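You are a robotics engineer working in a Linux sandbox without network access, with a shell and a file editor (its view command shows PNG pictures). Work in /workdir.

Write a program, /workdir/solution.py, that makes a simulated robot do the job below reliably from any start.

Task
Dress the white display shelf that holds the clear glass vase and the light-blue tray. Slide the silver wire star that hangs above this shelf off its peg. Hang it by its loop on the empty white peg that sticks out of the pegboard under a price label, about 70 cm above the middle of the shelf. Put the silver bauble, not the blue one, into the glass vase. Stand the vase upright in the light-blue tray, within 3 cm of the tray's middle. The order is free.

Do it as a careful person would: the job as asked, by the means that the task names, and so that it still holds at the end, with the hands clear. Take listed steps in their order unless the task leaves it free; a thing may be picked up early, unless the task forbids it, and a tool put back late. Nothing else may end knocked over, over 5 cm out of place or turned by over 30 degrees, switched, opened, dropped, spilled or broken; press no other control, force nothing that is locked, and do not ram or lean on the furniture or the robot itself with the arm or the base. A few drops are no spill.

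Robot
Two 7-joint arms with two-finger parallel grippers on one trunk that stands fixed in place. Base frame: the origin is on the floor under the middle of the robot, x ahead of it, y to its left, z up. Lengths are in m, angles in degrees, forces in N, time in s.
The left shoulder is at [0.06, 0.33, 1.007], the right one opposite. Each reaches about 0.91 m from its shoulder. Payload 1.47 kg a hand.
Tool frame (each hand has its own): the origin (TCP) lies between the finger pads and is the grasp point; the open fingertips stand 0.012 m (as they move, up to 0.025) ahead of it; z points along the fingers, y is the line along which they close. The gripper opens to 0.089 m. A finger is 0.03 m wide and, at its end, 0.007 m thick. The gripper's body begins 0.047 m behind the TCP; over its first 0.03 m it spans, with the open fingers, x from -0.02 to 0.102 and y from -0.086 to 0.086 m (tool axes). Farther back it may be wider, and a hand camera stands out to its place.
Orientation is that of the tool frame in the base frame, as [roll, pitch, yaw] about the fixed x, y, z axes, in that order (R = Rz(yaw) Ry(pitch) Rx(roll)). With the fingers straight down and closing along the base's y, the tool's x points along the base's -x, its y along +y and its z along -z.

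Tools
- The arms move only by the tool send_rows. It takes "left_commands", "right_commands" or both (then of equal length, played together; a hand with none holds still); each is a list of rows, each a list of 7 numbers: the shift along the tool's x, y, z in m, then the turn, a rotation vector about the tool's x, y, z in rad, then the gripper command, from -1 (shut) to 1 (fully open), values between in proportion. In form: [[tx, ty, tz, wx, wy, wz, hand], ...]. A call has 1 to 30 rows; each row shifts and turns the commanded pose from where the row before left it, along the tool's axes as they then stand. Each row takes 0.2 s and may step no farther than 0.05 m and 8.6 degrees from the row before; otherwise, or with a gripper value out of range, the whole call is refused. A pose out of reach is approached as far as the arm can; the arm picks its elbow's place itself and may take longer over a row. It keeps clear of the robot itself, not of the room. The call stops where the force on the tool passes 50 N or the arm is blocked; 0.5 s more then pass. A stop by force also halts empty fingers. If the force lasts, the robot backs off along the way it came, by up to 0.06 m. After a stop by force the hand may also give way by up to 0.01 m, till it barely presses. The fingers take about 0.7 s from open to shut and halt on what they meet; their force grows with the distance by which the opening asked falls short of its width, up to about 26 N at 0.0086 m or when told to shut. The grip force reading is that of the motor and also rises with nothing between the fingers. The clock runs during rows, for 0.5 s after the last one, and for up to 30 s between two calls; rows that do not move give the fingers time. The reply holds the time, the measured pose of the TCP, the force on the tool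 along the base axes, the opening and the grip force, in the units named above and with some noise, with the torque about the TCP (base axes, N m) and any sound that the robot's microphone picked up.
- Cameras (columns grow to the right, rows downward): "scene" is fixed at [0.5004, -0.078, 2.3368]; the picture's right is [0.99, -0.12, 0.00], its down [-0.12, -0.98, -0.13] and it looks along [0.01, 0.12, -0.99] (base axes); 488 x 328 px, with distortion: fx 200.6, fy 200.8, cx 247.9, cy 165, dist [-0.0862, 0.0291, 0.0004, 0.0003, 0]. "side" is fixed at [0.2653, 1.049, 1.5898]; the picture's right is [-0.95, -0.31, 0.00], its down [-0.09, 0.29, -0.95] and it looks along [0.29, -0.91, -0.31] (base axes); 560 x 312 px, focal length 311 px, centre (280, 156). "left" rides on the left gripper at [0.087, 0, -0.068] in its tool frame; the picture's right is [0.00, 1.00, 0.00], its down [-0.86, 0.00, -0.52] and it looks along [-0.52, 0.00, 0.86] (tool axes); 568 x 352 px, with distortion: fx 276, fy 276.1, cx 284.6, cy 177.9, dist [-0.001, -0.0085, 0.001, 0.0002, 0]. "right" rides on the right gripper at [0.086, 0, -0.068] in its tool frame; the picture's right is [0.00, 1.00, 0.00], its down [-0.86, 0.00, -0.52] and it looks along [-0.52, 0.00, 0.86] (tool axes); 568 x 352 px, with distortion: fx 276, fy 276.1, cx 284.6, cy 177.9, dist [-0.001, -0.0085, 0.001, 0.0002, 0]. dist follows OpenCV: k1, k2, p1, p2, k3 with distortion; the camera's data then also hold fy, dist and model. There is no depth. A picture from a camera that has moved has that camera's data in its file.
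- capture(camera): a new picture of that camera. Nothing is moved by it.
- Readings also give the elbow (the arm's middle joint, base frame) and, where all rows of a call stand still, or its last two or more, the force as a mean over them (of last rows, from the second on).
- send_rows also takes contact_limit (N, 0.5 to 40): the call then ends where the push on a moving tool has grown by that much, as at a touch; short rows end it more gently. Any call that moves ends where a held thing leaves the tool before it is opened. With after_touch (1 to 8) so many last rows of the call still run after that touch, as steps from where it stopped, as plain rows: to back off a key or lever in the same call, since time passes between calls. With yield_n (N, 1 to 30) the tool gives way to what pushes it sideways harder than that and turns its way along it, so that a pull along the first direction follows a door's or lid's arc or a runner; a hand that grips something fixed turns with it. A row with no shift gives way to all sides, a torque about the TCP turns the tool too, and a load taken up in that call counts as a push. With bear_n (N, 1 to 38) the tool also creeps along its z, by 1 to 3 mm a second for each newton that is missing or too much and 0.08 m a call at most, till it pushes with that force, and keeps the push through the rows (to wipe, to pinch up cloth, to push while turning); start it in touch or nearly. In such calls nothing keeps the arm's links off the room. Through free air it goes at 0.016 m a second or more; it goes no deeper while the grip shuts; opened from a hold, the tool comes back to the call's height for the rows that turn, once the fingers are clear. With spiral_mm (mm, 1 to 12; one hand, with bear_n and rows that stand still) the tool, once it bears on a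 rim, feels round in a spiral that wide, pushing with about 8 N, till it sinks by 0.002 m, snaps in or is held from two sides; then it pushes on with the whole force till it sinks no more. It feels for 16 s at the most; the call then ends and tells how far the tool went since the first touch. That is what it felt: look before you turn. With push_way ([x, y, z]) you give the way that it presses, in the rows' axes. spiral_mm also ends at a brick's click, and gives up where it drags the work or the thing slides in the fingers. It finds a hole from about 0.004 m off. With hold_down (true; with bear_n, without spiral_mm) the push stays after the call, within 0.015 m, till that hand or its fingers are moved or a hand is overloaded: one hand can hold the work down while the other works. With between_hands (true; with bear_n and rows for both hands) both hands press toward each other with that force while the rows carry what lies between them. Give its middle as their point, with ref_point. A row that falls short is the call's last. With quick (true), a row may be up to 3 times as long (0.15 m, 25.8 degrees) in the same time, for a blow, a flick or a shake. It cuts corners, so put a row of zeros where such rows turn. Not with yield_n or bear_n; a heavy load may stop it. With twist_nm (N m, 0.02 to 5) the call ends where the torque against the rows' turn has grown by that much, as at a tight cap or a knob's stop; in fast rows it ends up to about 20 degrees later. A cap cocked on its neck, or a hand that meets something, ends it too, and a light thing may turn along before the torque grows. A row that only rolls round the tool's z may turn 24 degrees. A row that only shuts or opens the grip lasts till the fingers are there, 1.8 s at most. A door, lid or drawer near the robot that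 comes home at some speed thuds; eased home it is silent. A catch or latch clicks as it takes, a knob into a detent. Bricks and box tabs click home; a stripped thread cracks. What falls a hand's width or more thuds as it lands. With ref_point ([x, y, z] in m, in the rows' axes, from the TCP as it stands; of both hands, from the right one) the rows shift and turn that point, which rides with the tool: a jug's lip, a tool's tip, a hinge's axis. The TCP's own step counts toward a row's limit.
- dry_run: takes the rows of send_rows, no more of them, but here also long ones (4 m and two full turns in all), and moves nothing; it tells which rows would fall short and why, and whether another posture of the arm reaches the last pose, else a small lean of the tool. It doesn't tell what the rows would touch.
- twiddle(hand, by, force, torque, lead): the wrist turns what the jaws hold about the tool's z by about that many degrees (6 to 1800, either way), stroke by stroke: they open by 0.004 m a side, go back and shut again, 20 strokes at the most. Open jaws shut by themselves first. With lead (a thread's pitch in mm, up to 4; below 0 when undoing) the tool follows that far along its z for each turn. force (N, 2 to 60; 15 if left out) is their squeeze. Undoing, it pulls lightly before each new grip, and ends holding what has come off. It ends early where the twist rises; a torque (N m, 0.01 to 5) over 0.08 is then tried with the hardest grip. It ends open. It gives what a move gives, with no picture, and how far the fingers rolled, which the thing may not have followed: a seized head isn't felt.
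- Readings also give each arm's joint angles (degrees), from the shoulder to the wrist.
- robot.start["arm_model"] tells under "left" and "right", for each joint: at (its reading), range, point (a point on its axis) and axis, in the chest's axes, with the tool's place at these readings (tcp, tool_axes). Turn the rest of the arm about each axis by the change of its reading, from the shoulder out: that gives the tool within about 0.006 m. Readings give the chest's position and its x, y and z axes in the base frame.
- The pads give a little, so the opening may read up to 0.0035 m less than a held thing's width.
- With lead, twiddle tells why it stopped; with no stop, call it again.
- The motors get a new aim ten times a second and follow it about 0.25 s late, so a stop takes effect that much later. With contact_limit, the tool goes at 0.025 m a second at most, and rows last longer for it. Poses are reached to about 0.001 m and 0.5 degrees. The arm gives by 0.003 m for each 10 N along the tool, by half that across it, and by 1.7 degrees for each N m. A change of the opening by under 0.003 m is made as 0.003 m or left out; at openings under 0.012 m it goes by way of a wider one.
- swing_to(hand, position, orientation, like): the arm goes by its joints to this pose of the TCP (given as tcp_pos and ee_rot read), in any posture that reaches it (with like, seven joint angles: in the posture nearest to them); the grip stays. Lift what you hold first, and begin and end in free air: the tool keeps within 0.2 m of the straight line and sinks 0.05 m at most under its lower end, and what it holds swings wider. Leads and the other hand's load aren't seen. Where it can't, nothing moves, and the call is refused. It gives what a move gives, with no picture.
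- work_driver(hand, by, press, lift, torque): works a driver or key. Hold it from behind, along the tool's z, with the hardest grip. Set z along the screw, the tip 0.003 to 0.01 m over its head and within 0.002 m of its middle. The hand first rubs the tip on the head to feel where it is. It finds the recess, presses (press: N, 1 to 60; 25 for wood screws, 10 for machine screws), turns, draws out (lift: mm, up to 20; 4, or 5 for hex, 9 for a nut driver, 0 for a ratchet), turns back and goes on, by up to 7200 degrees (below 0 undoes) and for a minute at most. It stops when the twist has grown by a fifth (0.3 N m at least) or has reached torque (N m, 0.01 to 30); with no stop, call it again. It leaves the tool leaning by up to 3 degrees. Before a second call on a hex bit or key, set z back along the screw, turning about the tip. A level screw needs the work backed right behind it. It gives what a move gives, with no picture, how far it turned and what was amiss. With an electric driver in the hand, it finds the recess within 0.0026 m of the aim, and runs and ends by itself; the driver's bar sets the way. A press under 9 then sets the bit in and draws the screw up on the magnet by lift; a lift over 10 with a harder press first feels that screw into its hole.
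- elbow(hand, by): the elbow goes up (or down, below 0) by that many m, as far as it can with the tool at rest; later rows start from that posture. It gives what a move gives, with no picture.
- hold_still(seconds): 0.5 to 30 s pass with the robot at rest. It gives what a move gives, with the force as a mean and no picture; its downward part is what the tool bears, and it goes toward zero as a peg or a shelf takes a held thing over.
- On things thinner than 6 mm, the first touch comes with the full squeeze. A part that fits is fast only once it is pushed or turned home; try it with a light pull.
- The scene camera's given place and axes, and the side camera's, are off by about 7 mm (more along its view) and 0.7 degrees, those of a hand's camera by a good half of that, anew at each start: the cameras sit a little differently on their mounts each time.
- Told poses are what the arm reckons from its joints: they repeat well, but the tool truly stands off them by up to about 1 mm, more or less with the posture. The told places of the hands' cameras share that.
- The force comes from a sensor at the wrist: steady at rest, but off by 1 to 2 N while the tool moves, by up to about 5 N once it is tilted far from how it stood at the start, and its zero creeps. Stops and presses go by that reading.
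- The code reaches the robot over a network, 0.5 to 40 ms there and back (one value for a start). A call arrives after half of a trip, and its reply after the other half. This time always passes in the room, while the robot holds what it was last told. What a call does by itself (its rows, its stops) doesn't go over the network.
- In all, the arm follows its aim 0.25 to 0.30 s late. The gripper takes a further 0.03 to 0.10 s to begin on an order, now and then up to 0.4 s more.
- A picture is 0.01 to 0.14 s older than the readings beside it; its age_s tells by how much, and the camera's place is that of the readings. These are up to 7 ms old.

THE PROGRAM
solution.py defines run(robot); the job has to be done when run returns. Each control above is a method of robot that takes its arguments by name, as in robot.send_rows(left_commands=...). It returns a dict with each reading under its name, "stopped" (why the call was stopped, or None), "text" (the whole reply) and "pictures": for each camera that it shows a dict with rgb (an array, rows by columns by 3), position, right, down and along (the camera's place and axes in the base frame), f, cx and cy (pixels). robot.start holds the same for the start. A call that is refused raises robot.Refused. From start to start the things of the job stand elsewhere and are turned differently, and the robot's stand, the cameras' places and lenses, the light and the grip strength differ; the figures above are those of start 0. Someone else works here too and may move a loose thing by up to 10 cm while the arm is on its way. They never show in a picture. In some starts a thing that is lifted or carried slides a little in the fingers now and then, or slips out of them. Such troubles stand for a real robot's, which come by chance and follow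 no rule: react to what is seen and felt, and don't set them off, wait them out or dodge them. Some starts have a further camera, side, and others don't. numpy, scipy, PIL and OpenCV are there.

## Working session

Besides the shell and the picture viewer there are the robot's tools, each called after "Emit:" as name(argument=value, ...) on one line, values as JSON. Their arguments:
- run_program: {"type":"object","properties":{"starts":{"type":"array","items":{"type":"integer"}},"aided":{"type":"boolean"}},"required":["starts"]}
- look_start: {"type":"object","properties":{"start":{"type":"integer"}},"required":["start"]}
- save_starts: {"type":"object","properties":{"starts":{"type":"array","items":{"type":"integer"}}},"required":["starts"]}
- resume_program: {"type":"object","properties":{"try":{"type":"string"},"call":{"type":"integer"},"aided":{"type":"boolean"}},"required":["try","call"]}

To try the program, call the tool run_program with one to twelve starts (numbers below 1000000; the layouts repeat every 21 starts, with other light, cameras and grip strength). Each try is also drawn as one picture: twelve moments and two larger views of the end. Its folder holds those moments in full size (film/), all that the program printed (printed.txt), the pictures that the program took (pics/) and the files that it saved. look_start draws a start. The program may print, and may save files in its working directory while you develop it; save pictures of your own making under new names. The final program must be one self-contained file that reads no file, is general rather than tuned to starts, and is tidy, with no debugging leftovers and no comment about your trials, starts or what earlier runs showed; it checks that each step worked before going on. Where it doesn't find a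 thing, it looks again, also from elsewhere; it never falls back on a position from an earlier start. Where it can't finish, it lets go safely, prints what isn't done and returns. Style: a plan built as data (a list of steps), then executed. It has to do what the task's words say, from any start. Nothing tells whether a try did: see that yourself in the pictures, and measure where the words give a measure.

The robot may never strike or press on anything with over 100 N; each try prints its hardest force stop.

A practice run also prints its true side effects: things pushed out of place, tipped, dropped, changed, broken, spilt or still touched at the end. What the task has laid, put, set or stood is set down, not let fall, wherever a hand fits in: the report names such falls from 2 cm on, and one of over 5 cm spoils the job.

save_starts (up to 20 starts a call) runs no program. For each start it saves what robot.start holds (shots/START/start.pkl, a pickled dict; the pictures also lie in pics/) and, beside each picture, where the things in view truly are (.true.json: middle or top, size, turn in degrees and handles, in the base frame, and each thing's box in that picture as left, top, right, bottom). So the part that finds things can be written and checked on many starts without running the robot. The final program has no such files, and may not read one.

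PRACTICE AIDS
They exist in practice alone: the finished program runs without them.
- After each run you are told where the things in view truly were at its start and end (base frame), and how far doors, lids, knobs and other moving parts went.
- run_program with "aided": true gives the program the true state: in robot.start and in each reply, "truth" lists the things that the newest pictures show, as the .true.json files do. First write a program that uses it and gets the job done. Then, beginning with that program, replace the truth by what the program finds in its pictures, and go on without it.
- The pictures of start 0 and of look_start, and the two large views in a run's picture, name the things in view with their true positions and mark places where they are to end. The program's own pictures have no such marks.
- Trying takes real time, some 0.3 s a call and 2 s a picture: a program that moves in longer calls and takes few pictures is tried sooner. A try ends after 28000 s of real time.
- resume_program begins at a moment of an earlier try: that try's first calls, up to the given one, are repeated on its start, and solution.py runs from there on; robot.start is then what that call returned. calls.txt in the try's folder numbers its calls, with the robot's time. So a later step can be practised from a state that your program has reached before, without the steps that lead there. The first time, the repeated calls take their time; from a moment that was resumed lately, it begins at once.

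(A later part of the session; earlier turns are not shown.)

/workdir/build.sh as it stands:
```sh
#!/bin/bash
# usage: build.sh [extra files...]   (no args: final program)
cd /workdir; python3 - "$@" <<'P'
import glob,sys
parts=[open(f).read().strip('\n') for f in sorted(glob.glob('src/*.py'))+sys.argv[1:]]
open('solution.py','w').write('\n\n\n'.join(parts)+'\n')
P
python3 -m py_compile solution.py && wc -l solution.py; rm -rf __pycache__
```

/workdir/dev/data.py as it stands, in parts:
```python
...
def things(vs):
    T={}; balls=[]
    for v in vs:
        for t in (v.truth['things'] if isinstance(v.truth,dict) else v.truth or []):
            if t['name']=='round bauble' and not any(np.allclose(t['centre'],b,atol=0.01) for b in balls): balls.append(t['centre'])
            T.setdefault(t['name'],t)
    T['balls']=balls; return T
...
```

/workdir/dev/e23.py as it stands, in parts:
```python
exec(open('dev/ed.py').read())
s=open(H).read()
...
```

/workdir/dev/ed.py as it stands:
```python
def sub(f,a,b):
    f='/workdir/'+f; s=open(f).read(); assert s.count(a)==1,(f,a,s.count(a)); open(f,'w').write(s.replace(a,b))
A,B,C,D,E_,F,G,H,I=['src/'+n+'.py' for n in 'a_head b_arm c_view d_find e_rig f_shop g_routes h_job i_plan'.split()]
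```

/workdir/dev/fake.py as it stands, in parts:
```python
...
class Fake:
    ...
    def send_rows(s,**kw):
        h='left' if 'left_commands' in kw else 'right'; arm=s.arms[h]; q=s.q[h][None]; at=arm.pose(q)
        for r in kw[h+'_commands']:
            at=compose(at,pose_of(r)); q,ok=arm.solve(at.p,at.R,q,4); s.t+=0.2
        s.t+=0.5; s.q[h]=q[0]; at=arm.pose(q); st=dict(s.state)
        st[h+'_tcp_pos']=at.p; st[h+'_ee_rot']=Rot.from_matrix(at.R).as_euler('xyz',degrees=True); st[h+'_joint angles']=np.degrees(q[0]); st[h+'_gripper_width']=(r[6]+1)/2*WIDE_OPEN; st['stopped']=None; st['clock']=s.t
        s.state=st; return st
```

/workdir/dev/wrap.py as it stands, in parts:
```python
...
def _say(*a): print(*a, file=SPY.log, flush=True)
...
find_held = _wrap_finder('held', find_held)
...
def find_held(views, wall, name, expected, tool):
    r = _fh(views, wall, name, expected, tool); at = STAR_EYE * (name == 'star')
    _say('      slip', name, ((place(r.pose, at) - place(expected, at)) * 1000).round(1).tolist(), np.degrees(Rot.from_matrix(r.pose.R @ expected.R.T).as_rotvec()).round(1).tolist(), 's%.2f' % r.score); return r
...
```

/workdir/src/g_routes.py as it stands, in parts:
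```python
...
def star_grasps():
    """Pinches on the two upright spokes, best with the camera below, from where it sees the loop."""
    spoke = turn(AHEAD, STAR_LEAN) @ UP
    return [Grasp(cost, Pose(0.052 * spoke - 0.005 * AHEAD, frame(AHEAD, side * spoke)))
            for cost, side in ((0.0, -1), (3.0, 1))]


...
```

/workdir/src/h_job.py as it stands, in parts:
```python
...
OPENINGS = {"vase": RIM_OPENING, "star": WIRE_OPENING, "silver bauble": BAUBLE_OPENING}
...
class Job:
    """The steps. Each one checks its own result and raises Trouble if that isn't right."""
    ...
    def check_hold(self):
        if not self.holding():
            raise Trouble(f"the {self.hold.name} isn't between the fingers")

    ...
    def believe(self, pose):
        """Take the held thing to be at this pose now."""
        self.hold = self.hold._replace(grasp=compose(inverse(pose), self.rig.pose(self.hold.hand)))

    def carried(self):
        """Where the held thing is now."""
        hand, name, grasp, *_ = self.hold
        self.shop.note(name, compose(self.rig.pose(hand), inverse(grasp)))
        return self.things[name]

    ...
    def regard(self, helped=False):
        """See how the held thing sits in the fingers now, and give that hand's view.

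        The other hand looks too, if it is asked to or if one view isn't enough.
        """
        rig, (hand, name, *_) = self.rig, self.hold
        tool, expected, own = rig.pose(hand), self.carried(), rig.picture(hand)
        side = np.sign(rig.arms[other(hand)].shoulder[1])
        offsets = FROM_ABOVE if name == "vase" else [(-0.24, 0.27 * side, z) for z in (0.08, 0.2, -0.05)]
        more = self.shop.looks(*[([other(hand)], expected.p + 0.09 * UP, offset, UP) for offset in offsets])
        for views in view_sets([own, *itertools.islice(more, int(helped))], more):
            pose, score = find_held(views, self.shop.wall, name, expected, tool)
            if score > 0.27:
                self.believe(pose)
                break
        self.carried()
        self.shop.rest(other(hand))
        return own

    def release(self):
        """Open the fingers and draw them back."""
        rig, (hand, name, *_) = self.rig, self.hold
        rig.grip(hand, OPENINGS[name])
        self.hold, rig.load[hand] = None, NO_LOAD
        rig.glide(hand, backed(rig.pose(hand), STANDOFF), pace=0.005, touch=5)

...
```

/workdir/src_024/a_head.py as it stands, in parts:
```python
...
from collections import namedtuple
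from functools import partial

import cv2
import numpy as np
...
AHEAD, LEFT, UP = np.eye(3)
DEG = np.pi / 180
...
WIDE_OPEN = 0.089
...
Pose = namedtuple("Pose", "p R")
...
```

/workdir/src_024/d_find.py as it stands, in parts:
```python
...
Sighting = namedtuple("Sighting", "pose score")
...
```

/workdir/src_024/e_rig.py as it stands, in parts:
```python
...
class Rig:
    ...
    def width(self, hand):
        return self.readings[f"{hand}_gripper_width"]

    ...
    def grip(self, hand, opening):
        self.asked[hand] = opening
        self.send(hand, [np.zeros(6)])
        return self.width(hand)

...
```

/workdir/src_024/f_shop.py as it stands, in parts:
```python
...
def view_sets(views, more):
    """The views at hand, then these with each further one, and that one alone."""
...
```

Emit:
run_program(starts=[12,16,17])

```text
start 12: the program ran to its end; ended at 468 s after 174 calls; force stops 0; side effects: none; picture: runs/026_start12/film.png
truly, at the start (base frame, m): wire star middle [0.696, 0.434, 1.275], turned -90.0 degrees; picture peg top [0.79, 0.039, 1.458], turned -90.0 degrees; round bauble middle [0.752, 0.138, 0.797], turned -128.0 degrees; vase top [0.766, -0.384, 0.772], turned -26.0 degrees; faceted glass vase middle [0.766, -0.384, 0.904], turned -26.0 degrees; weighing tray floor top [0.735, -0.178, 0.762], turned -156.0 degrees
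truly, at the end (base frame, m): wire star middle [0.629, 0.432, 1.275], turned -91.0 degrees; picture peg top [0.79, 0.039, 1.458], turned -90.0 degrees; round bauble middle [0.752, 0.138, 0.797], turned -128.0 degrees; vase top [0.766, -0.384, 0.772], turned -26.0 degrees; faceted glass vase middle [0.766, -0.384, 0.904], turned -26.0 degrees; weighing tray floor top [0.735, -0.178, 0.762], turned -156.0 degrees; small glitter penguin middle [0.724, -0.613, 1.138], turned -60.0 degrees
depth | -0.026 | w 3.6 | [-0.  -0.1 -0.1] [ 0.3 -0.5 -0.5] w3.6 | [-0.2  0.2 -0.1] [ 0.4 -0.7 -0.9] w3.6
depth | -0.012 | w 3.3 | [-2.2 -1.  -1.8] [-0.2 -0.8  0.2] w3.3 | [-3.3 -0.7 -2.1] [-0.3 -0.8  0.6] w3.3
depth 0.003 trouble no hand can get at the star
calls 174 shots 36 clock 467.8 real 491 cpu 108

start 16: the program ran to its end; ended at 436 s after 156 calls; force stops 0; side effects: none; picture: runs/026_start16/film.png
truly, at the start (base frame, m): wire star middle [0.646, 0.434, 1.275], turned -90.0 degrees; picture peg top [0.74, 0.039, 1.458], turned -90.0 degrees; round bauble middle [0.72, 0.152, 0.797], turned -23.0 degrees; vase top [0.769, -0.248, 0.772], turned 99.0 degrees; faceted glass vase middle [0.769, -0.248, 0.904], turned 99.0 degrees; weighing tray floor top [0.738, -0.038, 0.762], turned -44.0 degrees
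truly, at the end (base frame, m): wire star middle [0.585, 0.435, 1.275], turned -91.0 degrees; picture peg top [0.74, 0.039, 1.458], turned -90.0 degrees; round bauble middle [0.72, 0.152, 0.797], turned -23.0 degrees; vase top [0.769, -0.248, 0.772], turned 99.0 degrees; faceted glass vase middle [0.769, -0.248, 0.904], turned 99.0 degrees; weighing tray floor top [0.738, -0.038, 0.762], turned -44.0 degrees; small glitter penguin middle [0.674, -0.613, 1.138], turned -60.0 degrees; small glitter penguin middle [0.741, -0.764, 1.138], turned -80.0 degrees
depth | -0.005 | w 4.0 | [-3.   0.9 -1. ] [-0.3  0.2  1.4] w4.0 | [-1.4  1.  -0.8] [-0.4  0.1  0.6] w4.0
depth | -0.018 | w 3.6 | [-2.7  0.5 -1.8] [0.1 0.3 0.2] w3.6 | [-2.6  0.5 -1. ] [-0.2  0.4  0.6] w3.6
depth 0.012 trouble no hand can get at the star
calls 156 shots 36 clock 435.6 real 477 cpu 111

start 17: the program ran to its end; ended at 695 s after 235 calls; force stops 0; side effects: star is still touched; picture: runs/026_start17/film.png
truly, at the start (base frame, m): wire star middle [0.596, 0.434, 1.275], turned -90.0 degrees; picture peg top [0.69, 0.039, 1.458], turned -90.0 degrees; round bauble middle [0.637, 0.029, 0.797], turned 119.0 degrees; vase top [0.648, -0.402, 0.772], turned -17.0 degrees; faceted glass vase middle [0.648, -0.402, 0.904], turned -17.0 degrees; weighing tray floor top [0.633, -0.163, 0.762], turned -20.0 degrees; small glitter penguin middle [0.624, -0.613, 1.138], turned -60.0 degrees
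truly, at the end (base frame, m): wire star middle [0.5, 0.436, 1.276], turned -102.0 degrees; picture peg top [0.69, 0.039, 1.458], turned -90.0 degrees; round bauble middle [0.637, 0.029, 0.797], turned 119.0 degrees; vase top [0.648, -0.402, 0.772], turned -17.0 degrees; faceted glass vase middle [0.648, -0.402, 0.904], turned -17.0 degrees; weighing tray floor top [0.633, -0.163, 0.762], turned -20.0 degrees
depth | -0.009 | w 4.4 | [-0.  -2.1 -1.2] [-0.2  0.3  0.2] w3.9 | [ 0.4 -2.  -0.2] [-0.4  0.3  0.2] w3.9
depth | -0.022 | w 3.7 | [-0.2 -1.2 -1.3] [-0.2  0.4 -0.2] w3.7 | [-0.6 -1.  -1.3] [-0.2  0.2 -0.3] w3.7
depth | 0.0 | w 3.9 | [-0.3 -1.2 -1.4] [-0.6 -0.1  0.3] w3.9 | [ 0.1 -1.9  2.5] [-0.5 -3.3  0.7] w3.9
   opened: [  5.5 -12.9  29. ] [-7.2  4.  -0.1] w13.1
calls 235 shots 52 clock 695.2 real 809 cpu 185
```

```bash
cd /workdir && tail -75 runs/026_start17/log.txt | grep -v -E "predicted|choose|shot" | sed -e 's/ q \[[^]]*\]//' -e 's/the force on the tool changed.*//' | cut -c1-150; grep -n "^HELD" -A8 src/d_find.py; ls runs/026_start17/film | tail -3
```

```text
      slip star [17.7, 29.7, -29.4] [-6.7, 7.4, -1.2] s0.32
192 t 598.6 right 23 rows lim None [0.3232, -0.5276, 1.1733] F [0.3, 0.0, -0.6] w 0.0888 g 0.0 sv0.145 
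== hang_star old peg
== bring_star_before old peg
== ease_star
193 t 606.8 left 20 rows lim 3 [0.433, 0.424, 1.3374] F [0.9, -3.3, 1.9] w 0.0131 g 26.3 sv0.049 
== regard
195 t 612.4 right 19 rows lim None [0.3591, 0.1144, 1.5071] F [0.5, -0.4, -0.6] w 0.0888 g 0.1 sv0.086 
   find held [47, 48] [0.4276, 0.4301, 1.2575] [2.0, -0.8, -1.4] s0.17 3.2s
      slip star [-3.6, -17.5, 1.1] [2.2, -0.7, -1.7] s0.17
197 t 617.7 right 4 rows lim None [0.2432, 0.1746, 1.4827] F [0.5, 0.2, -0.6] w 0.0888 g 0.1 sv0.083 
   find held [47, 48, 49] [0.4268, 0.4333, 1.2598] [2.7, 0.1, -1.4] s0.18 4.0s
      slip star [-0.5, -17.2, 3.4] [2.9, 0.3, -1.6] s0.18
   find held [49] [0.4238, 0.4308, 1.2635] [3.1, 0.2, -0.8] s0.26 1.4s
      slip star [-3.1, -21.2, 7.0] [3.3, 0.4, -1.0] s0.26
199 t 628.2 right 18 rows lim None [0.2482, 0.2444, 1.2579] F [0.3, 0.1, -0.4] w 0.0888 g 0.0 sv0.112 
   find held [47, 48, 49, 50] [0.4264, 0.4331, 1.261] [3.1, 0.1, -1.1] s0.26 6.8s
      slip star [-0.8, -19.1, 4.5] [3.3, 0.3, -1.3] s0.26
   find held [50] [0.4235, 0.4299, 1.262] [3.4, 0.1, -1.0] s0.59 1.8s
      slip star [-3.9, -23.4, 5.4] [3.5, 0.2, -1.2] s0.59
201 t 644.7 right 30 rows lim None [0.4191, -0.137, 0.8909] F [0.3, -0.2, -0.4] w 0.0888 g 0.0 sv0.118 
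202 t 649.0 right 15 rows lim None [0.3283, -0.5566, 1.1933] F [0.3, 0.0, -0.6] w 0.0888 g 0.1 sv0.122 
== bring_star_before old peg
== ease_star
203 t 652.2 left 4 rows lim 3 [0.4367, 0.4379, 1.3313] F [1.1, -3.2, 2.0] w 0.0129 g 26.4 sv0.048 
== ease_star
204 t 657.1 left 13 rows lim 3 [0.5403, 0.4372, 1.3151] F [1.0, -3.5, 2.0] w 0.0129 g 26.1 sv0.073 
205 t 658.2 hold_still [1.0, -3.38, 1.95] [0.12, -0.16, -0.45]
206 t 659.0 left 1 rows lim None [0.5402, 0.4383, 1.3091] F [1.3, -3.1, 1.8] w 0.0129 g 25.6 sv0.074 
207 t 660.2 hold_still [1.07, -3.4, 1.93] [0.14, -0.18, -0.47]
208 t 660.9 left 1 rows lim None [0.539, 0.4374, 1.3088] F [1.1, -3.3, 2.0] w 0.0129 g 26.2 sv0.074 
209 t 662.0 hold_still [1.08, -3.32, 2.0] [0.15, -0.19, -0.48]
210 t 662.7 left 1 rows lim None [0.5403, 0.4377, 1.3072] F [1.1, -3.4, 2.0] w 0.0129 g 25.9 sv0.075 
211 t 663.8 hold_still [1.05, -3.44, 1.89] [0.17, -0.18, -0.46]
212 t 664.6 left 1 rows lim None [0.5394, 0.4369, 1.3059] F [0.9, -3.2, 1.8] w 0.0129 g 25.9 sv0.072 
213 t 665.7 hold_still [0.94, -3.26, 1.97] [0.15, -0.15, -0.44]
214 t 666.4 left 1 rows lim None [0.5393, 0.4373, 1.3057] F [1.1, -3.3, 1.9] w 0.0129 g 25.6 sv0.075 
215 t 667.5 hold_still [1.07, -3.23, 1.93] [0.2, -0.18, -0.37]
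216 t 668.2 left 1 rows lim None [0.5405, 0.4376, 1.3042] F [1.2, -3.5, 2.0] w 0.0129 g 25.7 sv0.075 
217 t 669.3 hold_still [1.16, -3.44, 1.91] [0.16, -0.19, -0.37]
218 t 670.1 left 1 rows lim None [0.5393, 0.4366, 1.3029] F [0.9, -3.3, 1.9] w 0.0129 g 25.7 sv0.075 
219 t 671.2 hold_still [1.0, -3.33, 1.96] [0.18, -0.15, -0.42]
220 t 671.9 left 1 rows lim None [0.5404, 0.4377, 1.3028] F [1.0, -3.4, 1.9] w 0.0129 g 25.8 sv0.076 
221 t 673.0 hold_still [1.01, -3.4, 1.89] [0.21, -0.17, -0.4]
222 t 673.7 left 1 rows lim None [0.5397, 0.4376, 1.3013] F [1.1, -3.4, 2.0] w 0.0129 g 25.8 sv0.075 
223 t 674.8 hold_still [1.06, -3.43, 2.02] [0.2, -0.12, -0.43]
224 t 675.6 left 1 rows lim None [0.5397, 0.4374, 1.3001] F [1.0, -3.6, 2.2] w 0.0129 g 26.0 sv0.077 
225 t 676.7 hold_still [1.03, -3.61, 2.25] [0.22, -0.03, -0.45]
226 t 677.4 left 1 rows lim None [0.5405, 0.4374, 1.2992] F [1.0, -3.7, 2.1] w 0.0129 g 25.2 sv0.075 
227 t 678.5 hold_still [1.01, -3.44, 1.91] [0.24, -0.02, -0.43]
228 t 679.2 left 1 rows lim None [0.5392, 0.437, 1.2988] F [1.0, -3.3, 1.8] w 0.0129 g 25.4 sv0.077 
229 t 680.4 hold_still [1.02, -3.4, 2.53] [0.22, -0.01, -0.42]
230 t 681.1 left 1 rows lim None [0.5396, 0.4372, 1.2987] F [1.0, -3.4, 7.2] w 0.0129 g 25.4 sv0.078 
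231 t 682.2 hold_still [0.86, -3.37, 6.87] [0.2, -0.01, -0.45]
== release
232 t 683.5 left 1 rows lim None [0.5394, 0.4373, 1.2986] F [1.0, -3.3, 3.4] w 0.0179 g 0.1 sv0.077 
233 t 686.9 left 14 rows lim 5 [0.4701, 0.4346, 1.2912] F [1.1, -3.4, 3.3] w 0.0179 g 0.2 sv0.064 
== spot star
234 t 695.2 right 27 rows lim None [0.3529, 0.2879, 1.3788] F [0.4, 0.2, -0.3] w 0.0888 g 0.0 sv0.077 
   find star [51] [0.4969, 0.4354, 1.227] [0.7, 3.0, -12.3] s0.56 0.4s
337:HELD = {
338-    "vase": (vase_shape(0.016), VASE, [0.006, 0.001, 0.006, 2.5 * DEG, 10 * DEG, 2 * DEG]),
339-    "star": (Shape(star_wires(), 0.016, STAR_WIRE), STAR, [0.006, 0.001, 0.006, 8 * DEG, 10 * DEG, 2 * DEG]),
340-}
341-
342-# For each thing: how it is found, and the least score at which a find is believed.
343-FINDERS = {
344-    "vase": (find_vase, 0.27),
345-    "tray": (find_tray, 0.6),
09_445s.png
10_557s.png
11_695s.png
```

View /workdir/runs/026_start17/film.png

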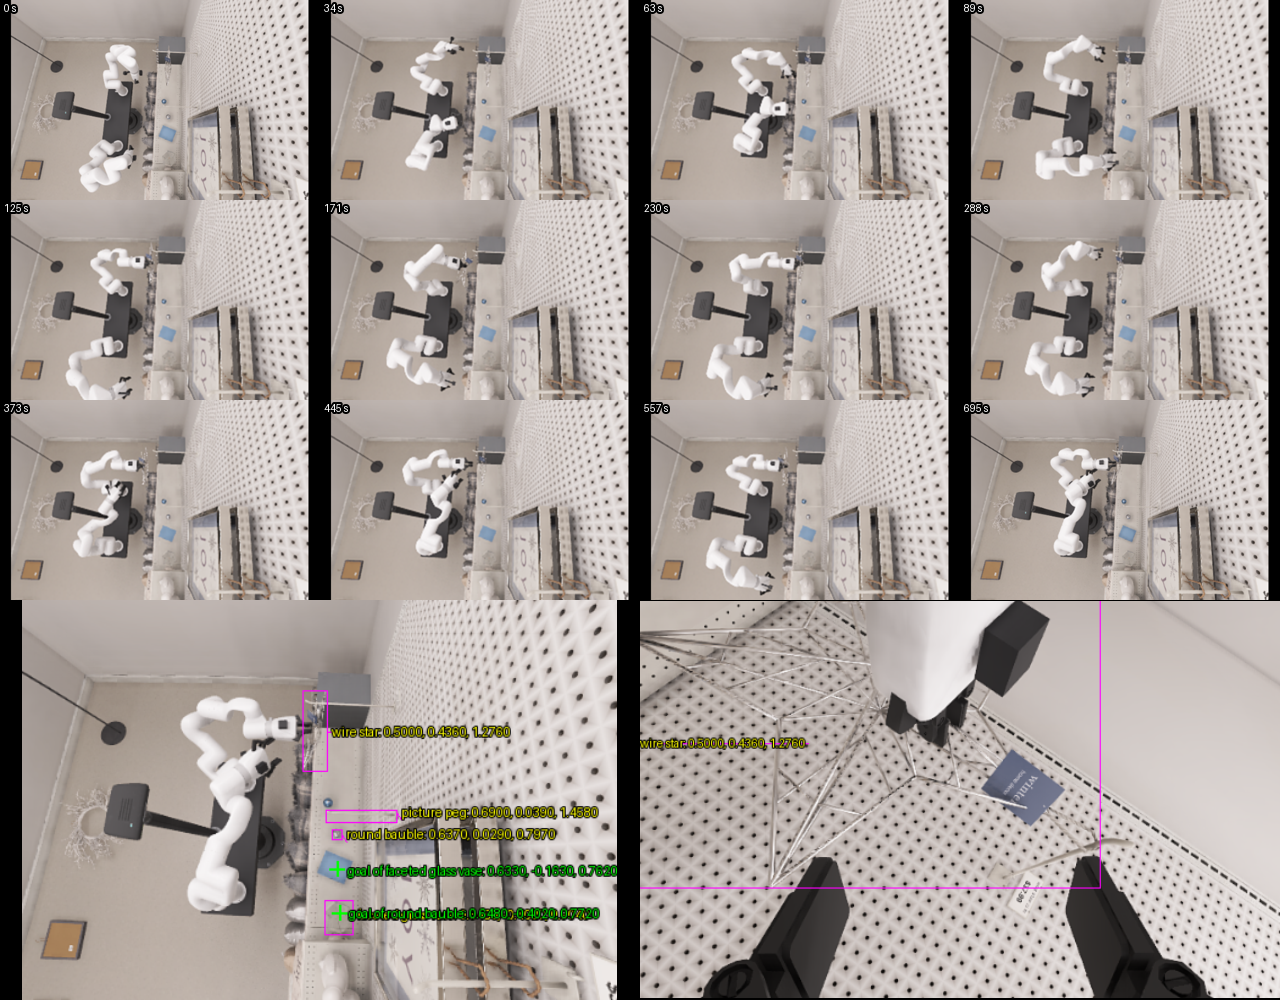

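```bash
cd /workdir && python3 - <<'P'
exec(open('dev/ed.py').read())
sub(G,'''    """Pinches on the two upright spokes, best with the camera below, from where it sees the loop."""''','''    """Pinches on the upright spoke in front, under its struts, which catch the star if it slides.

    The camera is better off below the fingers, from where it sees more of the star.
    """''')
sub(G,"0.052 * spoke - 0.005 * AHEAD","0.052 * spoke - 0.015 * AHEAD")
sub(H,"        rig.grip(hand, OPENINGS[name])\n        self.hold, rig.load","        rig.grip(hand, max(OPENINGS[name], rig.width(hand) + 0.015))\n        self.hold, rig.load")
P
sed -n 31,135p src/d_find.py; cat dev/lib.py | head -20
```

```text
class Shape:
    """Lines by which a thing is known in a picture: wires, or dark and pale edges of glass."""

    def __init__(self, lines, spacing, thickness=0.0, pale=()):
        self.thickness = thickness
        self.points, self.ways = along(list(lines) + list(pale), spacing)
        self.tones = np.ones(len(self.points), np.float32)
        self.tones[len(along(lines, spacing)[0]):] = -1


def vase_shape(spacing):
    foot, belly, neck = (hexagon(*ring) for ring in VASE_INSIDE)
    rim = hexagon(*(VASE_INSIDE[-1] + VASE_OUTSIDE[-1]) / 2)
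    edges = closed(foot) + closed(belly) + list(zip(foot, belly)) + list(zip(belly, neck))
    return Shape(edges, spacing, pale=closed(rim))


def without_pattern(view, wall):
    """The picture's relative brightness, less the pegboard's repeating pattern where that shows."""
    if "plain" not in view.maps:
        gray = np.log(np.maximum(blur(view.gray, 0.6), 0.1 * view.level))
        H = view.homography(np.array([wall.x, 0, wall.shelf]), HOLE_PITCH * LEFT, HOLE_PITCH * UP)
        flags = cv2.INTER_CUBIC | cv2.WARP_INVERSE_MAP
        steps = [(1, 0), (0, 1), (1, 1), (1, -1), (2, 1), (1, -2)]
        others = [cv2.warpPerspective(gray, H @ [[1, 0, s * a], [0, 1, s * b], [0, 0, 1]] @ np.linalg.inv(H),
                                      view.size, flags=flags, borderMode=cv2.BORDER_REPLICATE)
                  for a, b in steps for s in (-1, 1)]
        columns, rows = np.meshgrid(*map(np.arange, view.size))
        _, height, ahead = np.moveaxis(np.dstack([columns, rows, rows * 0 + 1]) @ np.linalg.inv(H).T, -1, 0)
        board = blur(np.float32((ahead > 0) & (height > ahead)), 3)
        view.maps["plain"] = gray - board * np.median(others, 0) - (1 - board) * blur(gray, 6)
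    return view.maps["plain"]


def line_field(view, wall, shape, near):
    """Two maps that tell how clearly, and at which doubled angle, a line runs through each pixel."""
    image, sigma, faint = without_pattern(view, wall), 1.3, 0.008
    if shape.thickness:
        sigma = max(1.2, 0.45 * shape.thickness * view.f / np.linalg.norm(near - view.eye))
        image, faint = -np.minimum(np.abs(image), 0.15), 0.012
    image = blur(image, sigma)
    xx, yy, xy = (cv2.Sobel(image, -1, *order, scale=sigma**2 / 4) for order in ((2, 0), (0, 2), (1, 1)))
    field = np.dstack([yy - xx, -2 * xy])
    return field * (view.free / np.sqrt(blur((field**2).sum(-1), 3 * sigma) + faint**2))[..., None]


def lines_in(view, shape, p, R):
    """Pixels of a shape's points in each pose, and the cosine and sine of their doubled angles."""
    to_camera = np.float32(view.R.T @ R).transpose(0, 2, 1)
    points = np.float32(shape.points) @ to_camera + np.float32((p - view.eye) @ view.R)[:, None]
    ways = np.float32(shape.ways) @ to_camera
    flat = points[..., :2] / np.maximum(points[..., 2:], 1e-3)
    du, dv = np.moveaxis(ways[..., :2] - flat * ways[..., 2:], -1, 0)
    weight = shape.tones / (du * du + dv * dv + 0.03)
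    return flat * view.f + np.float32(view.centre), (du * du - dv * dv) * weight, 2 * du * dv * weight


def rough_scores(view, field, shape, p, R, tolerance):
    """How well lines run within some pixels of the shape's, for very many poses."""
    angles = np.arange(8) * np.pi / 4
    maps = np.zeros((8, view.size[1] + 2, view.size[0] + 2), np.float32)
    for layer, angle in zip(maps, angles):
        strength = blur(field @ np.float32([np.cos(angle), np.sin(angle)]), 1.0)
        strength = blur(cv2.dilate(strength, disc(2 * tolerance + 1)), tolerance / 2)
        layer[1:-1, 1:-1] = strength
    maps -= maps.mean(0)
    scores = []
    for k in range(0, len(p), 5000):
        uv, cos, sin = lines_in(view, shape, p[k:k + 5000], R[k:k + 5000])
        u, v = np.moveaxis(np.clip(uv + 1.5, 0, np.add(view.size, 1)).astype(int), -1, 0)
        scores.append(maps[np.round(np.arctan2(sin, cos) * 4 / np.pi).astype(int), v, u].mean(1))
    return np.concatenate(scores)


def fine_scores(view, field, shape, p, R):
    uv, cos, sin = lines_in(view, shape, p, R)
    seen = cv2.remap(field, uv, None, cv2.INTER_LINEAR)
    return (seen[..., 0] * cos + seen[..., 1] * sin).mean(1)


def climb(score, pose, spread, rounds=12):
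    """The best pose near a given one. Spread gives the doubt in its three shifts and three turns."""
    random, spread = np.random.default_rng(0), np.array(spread, float)
    best, scatter = np.zeros(6), np.diag(spread)
    for _ in range(rounds):
        tries = best + np.vstack([np.zeros(6), random.normal(size=(300, 6)) @ scatter])
        p, R = pose.p + tries[:, :3], Rot.from_rotvec(tries[:, 3:]).as_matrix() @ pose.R
        scores = score(p, R)
        order = np.argsort(-scores)
        best = tries[order[0]]
        elite = tries[order[:16]] - best
        scatter = np.linalg.cholesky(elite.T @ elite / 16 + np.diag((0.03 * spread) ** 2 + 1e-18)).T
    return Sighting(Pose(p[order[0]], R[order[0]]), scores[order[0]])


def per_view(total, seen, views):
    """A score summed over views, as a share of what they could have shown."""
    return total / np.maximum(seen, 0.7 * min(len(views), 2))


def settle(views, fields, shape, pose, spread, rounds=12):
    def score(p, R):
        return sum(fine_scores(view, field, shape, p, R) for view, field in zip(views, fields))

    pose, total = climb(score, pose, spread, rounds)
import sys,glob,pickle,time,os
sys.path.insert(0,'/workdir/dev')
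for _f in sorted(glob.glob('/workdir/src/*.py')): exec(compile(open(_f).read(),_f,'exec'))
from mont import mont
np.set_printoptions(precision=4,suppress=True,linewidth=200)
def start(i): return pickle.load(open(f'/workdir/shots/{i}/start.pkl','rb'))
```

```bash
cd /workdir && python3 - <<'P'
exec(open('dev/ed.py').read())
sub(H,'''        for views in view_sets([own, *itertools.islice(more, int(helped))], more):
            pose, score = find_held(views, self.shop.wall, name, expected, tool)
            if score > 0.27:
                self.believe(pose)
                break
        self.carried()
''','''        best = Sighting(expected, 0.25)
        for views in view_sets([own, *itertools.islice(more, int(helped))], more):
            best = max(best, find_held(views, self.shop.wall, name, expected, tool), key=clearness)
            if best.score > 0.37:
                break
        self.believe(best.pose)
        self.carried()
''')
sub(D,"STAR, [0.006, 0.001, 0.006, 8 * DEG, 10 * DEG, 2 * DEG]),","STAR, [0.012, 0.002, 0.006, 8 * DEG, 12 * DEG, 3 * DEG]),")
P
grep -n "sighting.score\|Sighting = \|key=lambda" src/*.py
```

```text
src/c_view.py:109:    x = max(distances, key=lambda x: np.abs(grid(x)).sum())
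src/d_find.py:4:Sighting = namedtuple("Sighting", "pose score")
src/d_find.py:150:    return sorted(found, key=lambda sighting: -sighting.score)
src/d_find.py:182:    best, *others = sorted(found, key=lambda sighting: -sighting.score)
src/d_find.py:212:        best = max(best, found, key=lambda sighting: sighting.score)
src/d_find.py:322:    return max(found, key=lambda ball: ball.score, default=Sighting(None, 0.0))
src/e_rig.py:205:        return min(filter(None, choices), key=lambda choice: choice.cost, default=None)
src/f_shop.py:113:                                  key=lambda guess: guess[0])
src/g_routes.py:127:    return sorted(paths, key=lambda path: path.cost)[:30]
src/h_job.py:268:        return min((self.things[name] for name in STAR_AND_PEGS[1:]), key=lambda peg: abs(peg.p - loop)[1])
```

```bash
cd /workdir && python3 - <<'P'
exec(open('dev/ed.py').read())
sub(D,'Sighting = namedtuple("Sighting", "pose score")\n','Sighting = namedtuple("Sighting", "pose score")\nclearness = attrgetter("score")\n')
sub(A,"from functools import partial\n","from functools import partial\nfrom operator import attrgetter\n")
s=open(D).read()
s=s.replace("sorted(found, key=lambda sighting: -sighting.score)","sorted(found, key=clearness, reverse=True)").replace("key=lambda sighting: sighting.score","key=clearness").replace("key=lambda ball: ball.score","key=clearness")
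open(D,'w').write(s)
P
cat > dev/x_sslip.py <<'P'
# forced slide of the star; only the star is done
_make_plan = make_plan
def make_plan(job): return _make_plan(job)[2:]
_carry = Job.carry
def _slip_carry(self, *poses, **o):
    if self.hold.name == 'star' and o.get('touch') == 3:
        rnd = np.random.default_rng(int(abs(self.things['new peg'].p[1]) * 1e7)); when = rnd.choice([0, 0, 1, 1, 3]); f = rnd.uniform(0.2, 0.9)
        self.n = getattr(self, 'n', -1) + 1
        if self.n == when:
            rig, hand = self.rig, self.hold.hand; k = 0 if when == 3 else 1
            a, b = [self.carried(), *poses][k:k + 2]
            mid = Pose(a.p + f * (b.p - a.p), a.R @ Rot.from_rotvec(f * Rot.from_matrix(a.R.T @ b.R).as_rotvec()).as_matrix())
            if _carry(self, *poses[:k], mid, **o): return True
            rig.readings = rig.robot.send_rows(**{hand + '_commands': [[0, 0, -0.0005, 0, 0, 0, 2 * 0.0121 / WIDE_OPEN - 1], [0, 0, 0.0005, 0, 0, 0, -1], [0, 0, 0, 0, 0, 0, -1]]})
            print('forced slide in move', when, 'at %.2f' % f, 'w', rig.width(hand)); _say('FORCED SLIP', when)
            self.check_hold()
            return _carry(self, *poses[k:], **o)
    return _carry(self, *poses, **o)
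Job.carry = _slip_carry
P
./build.sh dev/x_sslip.py dev/wrap.py
```

```text
1964 solution.py
```

Emit:
run_program(starts=[0,1,2,5,7,8,10,13])

```text
start 0: the program ran to its end; ended at 202 s after 66 calls; force stops 0; side effects: none; picture: runs/027_start0/film.png
truly, at the start (base frame, m): wire star middle [0.596, 0.384, 1.275], turned -90.0 degrees; picture peg top [0.69, -0.011, 1.458], turned -90.0 degrees; round bauble middle [0.59, 0.142, 0.797], turned 109.0 degrees; vase top [0.557, -0.455, 0.772], turned 169.0 degrees; faceted glass vase middle [0.557, -0.455, 0.904], turned 169.0 degrees; weighing tray floor top [0.599, -0.022, 0.762], turned 7.0 degrees
truly, at the end (base frame, m): wire star middle [0.666, -0.011, 1.245], turned -90.0 degrees; picture peg top [0.69, -0.011, 1.458], turned -90.0 degrees; round bauble middle [0.59, 0.142, 0.797], turned 109.0 degrees; vase top [0.557, -0.455, 0.772], turned 169.0 degrees; faceted glass vase middle [0.557, -0.455, 0.904], turned 169.0 degrees; weighing tray floor top [0.599, -0.022, 0.762], turned 7.0 degrees; small glitter penguin middle [0.624, -0.663, 1.138], turned -60.0 degrees
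forced slide in move 3 at 0.64 w 0.0037
calls 66 shots 22 clock 201.7 real 262 cpu 54

start 1: the program ran to its end; ended at 252 s after 94 calls; force stops 0; side effects: none; picture: runs/027_start1/film.png
truly, at the start (base frame, m): wire star middle [0.596, 0.334, 1.275], turned -90.0 degrees; picture peg top [0.69, -0.061, 1.458], turned -90.0 degrees; round bauble middle [0.669, -0.094, 0.797], turned 9.0 degrees; vase top [0.601, -0.467, 0.772], turned -91.0 degrees; faceted glass vase middle [0.601, -0.467, 0.904], turned -91.0 degrees; weighing tray floor top [0.684, -0.247, 0.762], turned -162.0 degrees
truly, at the end (base frame, m): wire star middle [0.616, -0.062, 1.245], turned -90.0 degrees; picture peg top [0.69, -0.061, 1.458], turned -90.0 degrees; round bauble middle [0.669, -0.094, 0.797], turned 9.0 degrees; vase top [0.601, -0.467, 0.772], turned -91.0 degrees; faceted glass vase middle [0.601, -0.467, 0.904], turned -91.0 degrees; weighing tray floor top [0.684, -0.247, 0.762], turned -162.0 degrees; small glitter penguin middle [0.624, -0.713, 1.138], turned -60.0 degrees
forced slide in move 0 at 0.40 w 0.0032
calls 94 shots 25 clock 252.1 real 319 cpu 68

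start 2: the program ran to its end; ended at 280 s after 95 calls; force stops 0; side effects: none; picture: runs/027_start2/film.png
truly, at the start (base frame, m): wire star middle [0.596, 0.484, 1.275], turned -90.0 degrees; picture peg top [0.69, 0.089, 1.458], turned -90.0 degrees; round bauble middle [0.751, 0.205, 0.797], turned -16.0 degrees; vase top [0.705, -0.325, 0.772], turned 46.0 degrees; faceted glass vase middle [0.705, -0.325, 0.904], turned 46.0 degrees; weighing tray floor top [0.654, -0.109, 0.762], turned 92.0 degrees; small glitter penguin middle [0.624, -0.563, 1.138], turned -60.0 degrees
truly, at the end (base frame, m): wire star middle [0.619, 0.089, 1.245], turned -90.0 degrees; picture peg top [0.69, 0.089, 1.458], turned -90.0 degrees; round bauble middle [0.751, 0.205, 0.797], turned -16.0 degrees; vase top [0.705, -0.325, 0.772], turned 46.0 degrees; faceted glass vase middle [0.705, -0.325, 0.904], turned 46.0 degrees; weighing tray floor top [0.654, -0.109, 0.762], turned 92.0 degrees; small glitter penguin middle [0.624, -0.563, 1.138], turned -60.0 degrees; small glitter penguin middle [0.691, -0.714, 1.138], turned -80.0 degrees
forced slide in move 1 at 0.85 w 0.0059
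calls 95 shots 28 clock 279.7 real 380 cpu 87

start 5: the program ran to its end; ended at 277 s after 93 calls; force stops 0; side effects: none; picture: runs/027_start5/film.png
truly, at the start (base frame, m): wire star middle [0.596, 0.484, 1.275], turned -90.0 degrees; picture peg top [0.69, 0.089, 1.458], turned -90.0 degrees; round bauble middle [0.73, -0.132, 0.797], turned 44.0 degrees; vase top [0.63, -0.321, 0.772], turned -42.0 degrees; faceted glass vase middle [0.63, -0.321, 0.904], turned -42.0 degrees; weighing tray floor top [0.586, 0.034, 0.762], turned -35.0 degrees; small glitter penguin middle [0.624, -0.563, 1.138], turned -60.0 degrees
truly, at the end (base frame, m): wire star middle [0.619, 0.089, 1.245], turned -90.0 degrees; picture peg top [0.69, 0.089, 1.458], turned -90.0 degrees; round bauble middle [0.73, -0.132, 0.797], turned 44.0 degrees; vase top [0.63, -0.321, 0.772], turned -42.0 degrees; faceted glass vase middle [0.63, -0.321, 0.904], turned -42.0 degrees; weighing tray floor top [0.586, 0.034, 0.762], turned -35.0 degrees; small glitter penguin middle [0.624, -0.563, 1.138], turned -60.0 degrees; small glitter penguin middle [0.691, -0.714, 1.138], turned -80.0 degrees
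forced slide in move 0 at 0.41 w 0.0052
calls 93 shots 25 clock 276.6 real 351 cpu 67

start 7: the program ran to its end; ended at 363 s after 148 calls; force stops 0; side effects: none; picture: runs/027_start7/film.png
truly, at the start (base frame, m): wire star middle [0.546, 0.434, 1.275], turned -90.0 degrees; picture peg top [0.64, 0.039, 1.458], turned -90.0 degrees; round bauble middle [0.61, 0.271, 0.797], turned 80.0 degrees; vase top [0.554, -0.289, 0.772], turned -102.0 degrees; faceted glass vase middle [0.554, -0.289, 0.904], turned -102.0 degrees; weighing tray floor top [0.503, 0.068, 0.762], turned 173.0 degrees; small glitter penguin middle [0.574, -0.613, 1.138], turned -60.0 degrees
truly, at the end (base frame, m): wire star middle [0.57, 0.039, 1.245], turned -90.0 degrees; picture peg top [0.64, 0.039, 1.458], turned -90.0 degrees; round bauble middle [0.61, 0.271, 0.797], turned 80.0 degrees; vase top [0.554, -0.289, 0.772], turned -102.0 degrees; faceted glass vase middle [0.554, -0.289, 0.904], turned -102.0 degrees; weighing tray floor top [0.503, 0.068, 0.762], turned 173.0 degrees; small glitter penguin middle [0.574, -0.613, 1.138], turned -60.0 degrees; small glitter penguin middle [0.641, -0.764, 1.138], turned -80.0 degrees
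forced slide in move 3 at 0.25 w 0.0047
Trouble: the peg doesn't take the star's weight.
calls 148 shots 32 clock 363.4 real 484 cpu 109

start 8: the program ran to its end; ended at 262 s after 94 calls; force stops 0; side effects: none; picture: runs/027_start8/film.png
truly, at the start (base frame, m): wire star middle [0.496, 0.434, 1.275], turned -90.0 degrees; picture peg top [0.59, 0.039, 1.458], turned -90.0 degrees; round bauble middle [0.625, -0.092, 0.797], turned 63.0 degrees; vase top [0.487, -0.388, 0.772], turned -177.0 degrees; faceted glass vase middle [0.487, -0.388, 0.904], turned -177.0 degrees; weighing tray floor top [0.469, -0.212, 0.762], turned -90.0 degrees; small glitter penguin middle [0.524, -0.613, 1.138], turned -60.0 degrees
truly, at the end (base frame, m): wire star middle [0.518, 0.038, 1.245], turned -90.0 degrees; picture peg top [0.59, 0.039, 1.458], turned -90.0 degrees; round bauble middle [0.625, -0.092, 0.797], turned 63.0 degrees; vase top [0.487, -0.388, 0.772], turned -177.0 degrees; faceted glass vase middle [0.487, -0.388, 0.904], turned -177.0 degrees; weighing tray floor top [0.469, -0.212, 0.762], turned -90.0 degrees; small glitter penguin middle [0.524, -0.613, 1.138], turned -60.0 degrees; small glitter penguin middle [0.591, -0.764, 1.138], turned -80.0 degrees
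forced slide in move 0 at 0.57 w 0.004
calls 94 shots 25 clock 261.9 real 334 cpu 65

start 10: the program ran to its end; ended at 231 s after 86 calls; force stops 0; side effects: none; picture: runs/027_start10/film.png
truly, at the start (base frame, m): wire star middle [0.496, 0.334, 1.275], turned -90.0 degrees; picture peg top [0.59, -0.061, 1.458], turned -90.0 degrees; round bauble middle [0.56, -0.113, 0.797], turned 85.0 degrees; vase top [0.462, -0.501, 0.772], turned -68.0 degrees; faceted glass vase middle [0.462, -0.501, 0.904], turned -68.0 degrees; weighing tray floor top [0.605, -0.295, 0.762], turned 2.0 degrees; small glitter penguin middle [0.524, -0.713, 1.138], turned -60.0 degrees
truly, at the end (base frame, m): wire star middle [0.522, -0.061, 1.245], turned -90.0 degrees; picture peg top [0.59, -0.061, 1.458], turned -90.0 degrees; round bauble middle [0.56, -0.113, 0.797], turned 85.0 degrees; vase top [0.462, -0.501, 0.772], turned -68.0 degrees; faceted glass vase middle [0.462, -0.501, 0.904], turned -68.0 degrees; weighing tray floor top [0.605, -0.295, 0.762], turned 2.0 degrees; small glitter penguin middle [0.524, -0.713, 1.138], turned -60.0 degrees
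forced slide in move 1 at 0.34 w 0.0033
calls 86 shots 23 clock 231.2 real 290 cpu 53

start 13: the program ran to its end; ended at 236 s after 88 calls; force stops 0; side effects: none; picture: runs/027_start13/film.png
truly, at the start (base frame, m): wire star middle [0.596, 0.434, 1.275], turned -90.0 degrees; picture peg top [0.69, 0.039, 1.458], turned -90.0 degrees; round bauble middle [0.645, 0.263, 0.797], turned 40.0 degrees; vase top [0.61, -0.091, 0.772], turned -180.0 degrees; faceted glass vase middle [0.61, -0.091, 0.904], turned -180.0 degrees; weighing tray floor top [0.618, 0.111, 0.762], turned 7.0 degrees; small glitter penguin middle [0.624, -0.613, 1.138], turned -60.0 degrees
truly, at the end (base frame, m): wire star middle [0.701, 0.04, 1.245], turned -91.0 degrees; picture peg top [0.69, 0.039, 1.458], turned -90.0 degrees; round bauble middle [0.645, 0.263, 0.797], turned 40.0 degrees; vase top [0.61, -0.091, 0.772], turned -180.0 degrees; faceted glass vase middle [0.61, -0.091, 0.904], turned -180.0 degrees; weighing tray floor top [0.618, 0.111, 0.762], turned 7.0 degrees; small glitter penguin middle [0.624, -0.613, 1.138], turned -60.0 degrees; small glitter penguin middle [0.691, -0.764, 1.138], turned -80.0 degrees
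forced slide in move 1 at 0.57 w 0.0033
calls 88 shots 24 clock 236.5 real 325 cpu 64
```

```bash
cd /workdir && for s in 0 1 2 5 7 8 10 13; do echo "### $s"; awk '/== take_star/{f=1} f' runs/027_start$s/log.txt | grep -E "slip star|FORCED|stopped|!!|== release" | sed -e 's/ q \[[^]]*\]//' -e 's/the force on the tool changed.*//' | cut -c1-130; done; awk '/FORCED/{f=1} f' runs/027_start7/log.txt | grep -v -E "predicted|choose|shot" | sed -e 's/ q \[[^]]*\]//' -e 's/the force on the tool changed.*//' | cut -c1-130 | awk 'NR<8 || (NR>36 && NR<62)'
```

```text
### 0
      slip star [0.9, 2.5, -0.1] [-0.2, 0.4, -0.3] s0.59
      slip star [0.0, -0.6, 0.3] [0.1, -0.1, -0.6] s0.59
      slip star [2.4, -0.3, 0.8] [0.1, 0.3, 0.6] s0.54
FORCED SLIP 3
== release
### 1
      slip star [0.7, 0.8, -0.4] [-0.1, -0.1, -0.4] s0.52
FORCED SLIP 0
      slip star [48.9, 0.5, -14.0] [-0.4, 16.8, -0.2] s0.32
      slip star [48.9, 1.1, -13.3] [-0.4, 16.7, 0.4] s0.40
      slip star [1.1, -0.8, -1.4] [-0.0, 0.2, -0.6] s0.33
      slip star [0.6, 0.4, -0.6] [-0.2, -0.0, -0.3] s0.36
      slip star [-2.4, -2.2, 2.2] [0.1, -0.3, -0.2] s0.40
      slip star [2.6, 1.7, -1.2] [-0.0, 0.0, 0.1] s0.37
== release
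### 2
      slip star [0.2, 1.2, -0.1] [0.1, -0.1, 0.1] s0.59
      slip star [17.4, 1.1, -5.2] [-0.2, 8.4, 0.0] s0.45
FORCED SLIP 1
      slip star [26.8, 21.2, -13.7] [-6.1, 9.1, 2.3] s0.32
      slip star [27.1, 19.1, -12.6] [-5.9, 8.7, 2.9] s0.39
      slip star [-0.9, 0.7, -0.7] [-0.0, 0.1, -0.9] s0.32
      slip star [-1.0, -0.8, -0.4] [0.0, -0.0, 0.0] s0.38
      slip star [-1.4, -2.1, 0.2] [0.7, -0.3, -0.9] s0.34
      slip star [-1.6, -2.4, 0.1] [0.8, -0.4, -0.8] s0.31
      slip star [8.1, 12.6, -7.9] [-4.1, -1.0, -7.5] s0.20
      slip star [-1.5, -2.3, -0.0] [0.7, -0.3, -0.8] s0.31
      slip star [-1.8, -2.4, 0.1] [0.6, -0.2, -0.9] s0.31
== release
### 5
      slip star [0.2, 0.1, 0.9] [-0.0, 0.2, 0.2] s0.61
FORCED SLIP 0
      slip star [53.1, 8.4, -19.9] [-2.3, 18.0, 0.5] s0.32
      slip star [53.6, 7.0, -18.5] [-1.8, 17.8, 0.4] s0.38
      slip star [1.5, 7.8, -3.2] [-2.3, 1.1, 0.5] s0.34
      slip star [3.1, 6.1, -1.9] [-1.9, 1.1, 0.4] s0.42
      slip star [35.3, 0.2, -7.1] [0.2, 11.7, 1.5] s0.43
== release
### 7
      slip star [-1.2, 0.9, 0.6] [-0.0, -0.3, 0.4] s0.51
      slip star [-0.2, -0.3, -0.1] [0.0, 0.1, -0.1] s0.51
      slip star [1.7, -2.4, 0.7] [0.5, 0.1, -0.4] s0.47
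FORCED SLIP 3
   !! hang_star the peg doesn't take the star's weight
      slip star [-31.9, -0.8, -14.7] [1.2, -12.8, -0.6] s0.30
      slip star [42.5, 12.9, -14.7] [-2.3, 15.5, 7.6] s0.39
      slip star [0.7, -0.6, -1.4] [0.5, 0.8, -0.0] s0.27
      slip star [0.1, -1.7, 0.2] [0.7, 0.0, 0.3] s0.31
      slip star [-1.0, -3.1, 1.4] [0.6, 0.0, 0.1] s0.31
      slip star [1.4, -0.3, -0.2] [0.3, 0.5, 0.5] s0.35
      slip star [1.8, -0.0, -0.3] [0.3, 0.6, 0.6] s0.35
      slip star [1.2, -0.4, -0.1] [0.4, 0.5, 0.6] s0.35
      slip star [0.1, -1.3, 0.7] [0.4, 0.5, 0.8] s0.36
      slip star [7.0, -0.7, -1.3] [0.3, 2.1, 0.4] s0.32
      slip star [7.9, -0.5, -1.2] [0.3, 2.2, 0.9] s0.32
      slip star [11.8, 2.6, 2.3] [-0.8, 4.4, -0.6] s0.29
      slip star [8.0, -0.3, -1.4] [0.3, 2.2, 0.8] s0.34
      slip star [8.1, 0.1, -1.9] [0.4, 2.0, 0.4] s0.42
== release
### 8
      slip star [2.4, 0.6, 2.2] [-0.0, 0.4, -0.2] s0.58
FORCED SLIP 0
      slip star [39.3, 2.1, -14.9] [0.1, 13.7, 2.5] s0.32
      slip star [37.6, 0.4, -13.6] [0.3, 12.8, 3.1] s0.48
      slip star [1.5, 1.4, -1.3] [-0.2, 0.8, -0.4] s0.31
      slip star [2.1, -0.1, -0.2] [0.1, 0.3, 0.8] s0.44
      slip star [-1.2, -1.1, 0.0] [0.3, -0.2, -0.1] s0.47
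== release
### 10
      slip star [1.4, 1.1, 0.6] [-0.1, -0.0, 0.2] s0.54
      slip star [-0.6, -0.9, -0.6] [0.2, -0.0, -0.4] s0.53
FORCED SLIP 1
      slip star [41.7, 5.7, -3.0] [0.1, 12.4, 4.5] s0.14
      slip star [35.2, -2.2, -7.4] [6.2, 11.4, 26.2] s0.48
== release
### 13
      slip star [-0.1, 0.7, 0.7] [-0.0, -0.2, -0.0] s0.61
      slip star [0.1, -0.0, -0.1] [-0.1, 0.0, -0.1] s0.59
FORCED SLIP 1
      slip star [53.2, -3.0, -17.6] [1.5, 19.7, 0.8] s0.32
      slip star [53.3, -3.0, -16.9] [1.5, 19.7, 0.8] s0.32
      slip star [101.4, 7.4, -49.5] [0.2, 29.3, 0.5] s0.26
      slip star [51.1, -5.7, -14.0] [1.6, 19.9, 1.0] s0.32
      slip star [50.6, -6.8, -13.3] [1.5, 19.9, 1.1] s0.33
== release
FORCED SLIP 3
58 t 184.2 left 11 rows lim 3 [0.5541, 0.0402, 1.2581] F [-0.7, -0.2, -0.1] w 0.0047 g 5.6 sv0.099 
59 t 185.3 hold_still [-0.69, -0.35, -0.01] [0.56, -0.23, -0.33]
60 t 186.1 left 1 rows lim None [0.5546, 0.0412, 1.2511] F [-0.5, -0.1, -0.6] w 0.0047 g 5.7 sv0.100 
61 t 187.2 hold_still [-0.44, -0.18, -0.39] [0.58, -0.25, -0.35]
62 t 187.9 left 1 rows lim None [0.5543, 0.04, 1.2496] F [-0.1, -0.2, -0.3] w 0.0047 g 5.3 sv0.100 
63 t 189.0 hold_still [-0.1, -0.12, -0.2] [0.58, -0.27, -0.32]
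93 t 216.7 hold_still [-0.58, -0.25, -0.15] [0.57, -0.21, -0.41]
94 t 217.4 left 1 rows lim None [0.5548, 0.0405, 1.2348] F [-0.9, -0.4, 0.0] w 0.0047 g 5.4 sv0.101 
95 t 218.5 hold_still [-0.96, -0.44, -0.09] [0.53, -0.24, -0.42]
96 t 219.2 left 1 rows lim None [0.5544, 0.0396, 1.2335] F [-0.8, -0.3, -0.3] w 0.0047 g 5.1 sv0.101 
97 t 220.3 hold_still [-0.78, -0.35, -0.26] [0.55, -0.25, -0.43]
98 t 221.1 left 1 rows lim None [0.5538, 0.0413, 1.232] F [-0.8, -0.5, -0.3] w 0.0047 g 5.4 sv0.102 
99 t 222.2 hold_still [-1.03, -0.24, -0.28] [0.55, -0.27, -0.47]
   !! hang_star the peg doesn't take the star's weight
== let_go_if_lost
== slide_star_off
== regard
   find held [21] [0.5922, 0.0457, 1.1728] [1.2, -13.0, -0.6] s0.30 3.9s
      slip star [-31.9, -0.8, -14.7] [1.2, -12.8, -0.6] s0.30
101 t 229.6 right 14 rows lim None [0.3845, -0.1663, 1.2778] F [0.3, 0.3, -0.6] w 0.0889 g 0.1 sv0.060 
   find held [21, 22] [0.5472, 0.0409, 1.1753] [-2.2, 15.2, 7.6] s0.39 5.8s
      slip star [42.5, 12.9, -14.7] [-2.3, 15.5, 7.6] s0.39
103 t 238.5 right 17 rows lim None [0.2988, -0.5566, 1.1707] F [0.7, -0.1, -0.6] w 0.0889 g 0.0 sv0.144 
== ease_star
104 t 246.2 left 19 rows lim 3 [0.4289, 0.0407, 1.2877] F [-0.2, -0.1, -1.7] w 0.0047 g 5.9 sv0.114 
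== regard
   find held [23] [0.4198, 0.0419, 1.2304] [-1.7, 16.0, 7.7] s0.27 3.3s
      slip star [0.7, -0.6, -1.4] [0.5, 0.8, -0.0] s0.27
106 t 253.2 right 12 rows lim None [0.2097, -0.1586, 1.384] F [0.1, 0.3, -0.3] w 0.0889 g 0.1 sv0.142 
   find held [23, 24] [0.4223, 0.0413, 1.2311] [-1.6, 15.2, 8.0] s0.31 3.9s
      slip star [0.1, -1.7, 0.2] [0.7, 0.0, 0.3] s0.31
```

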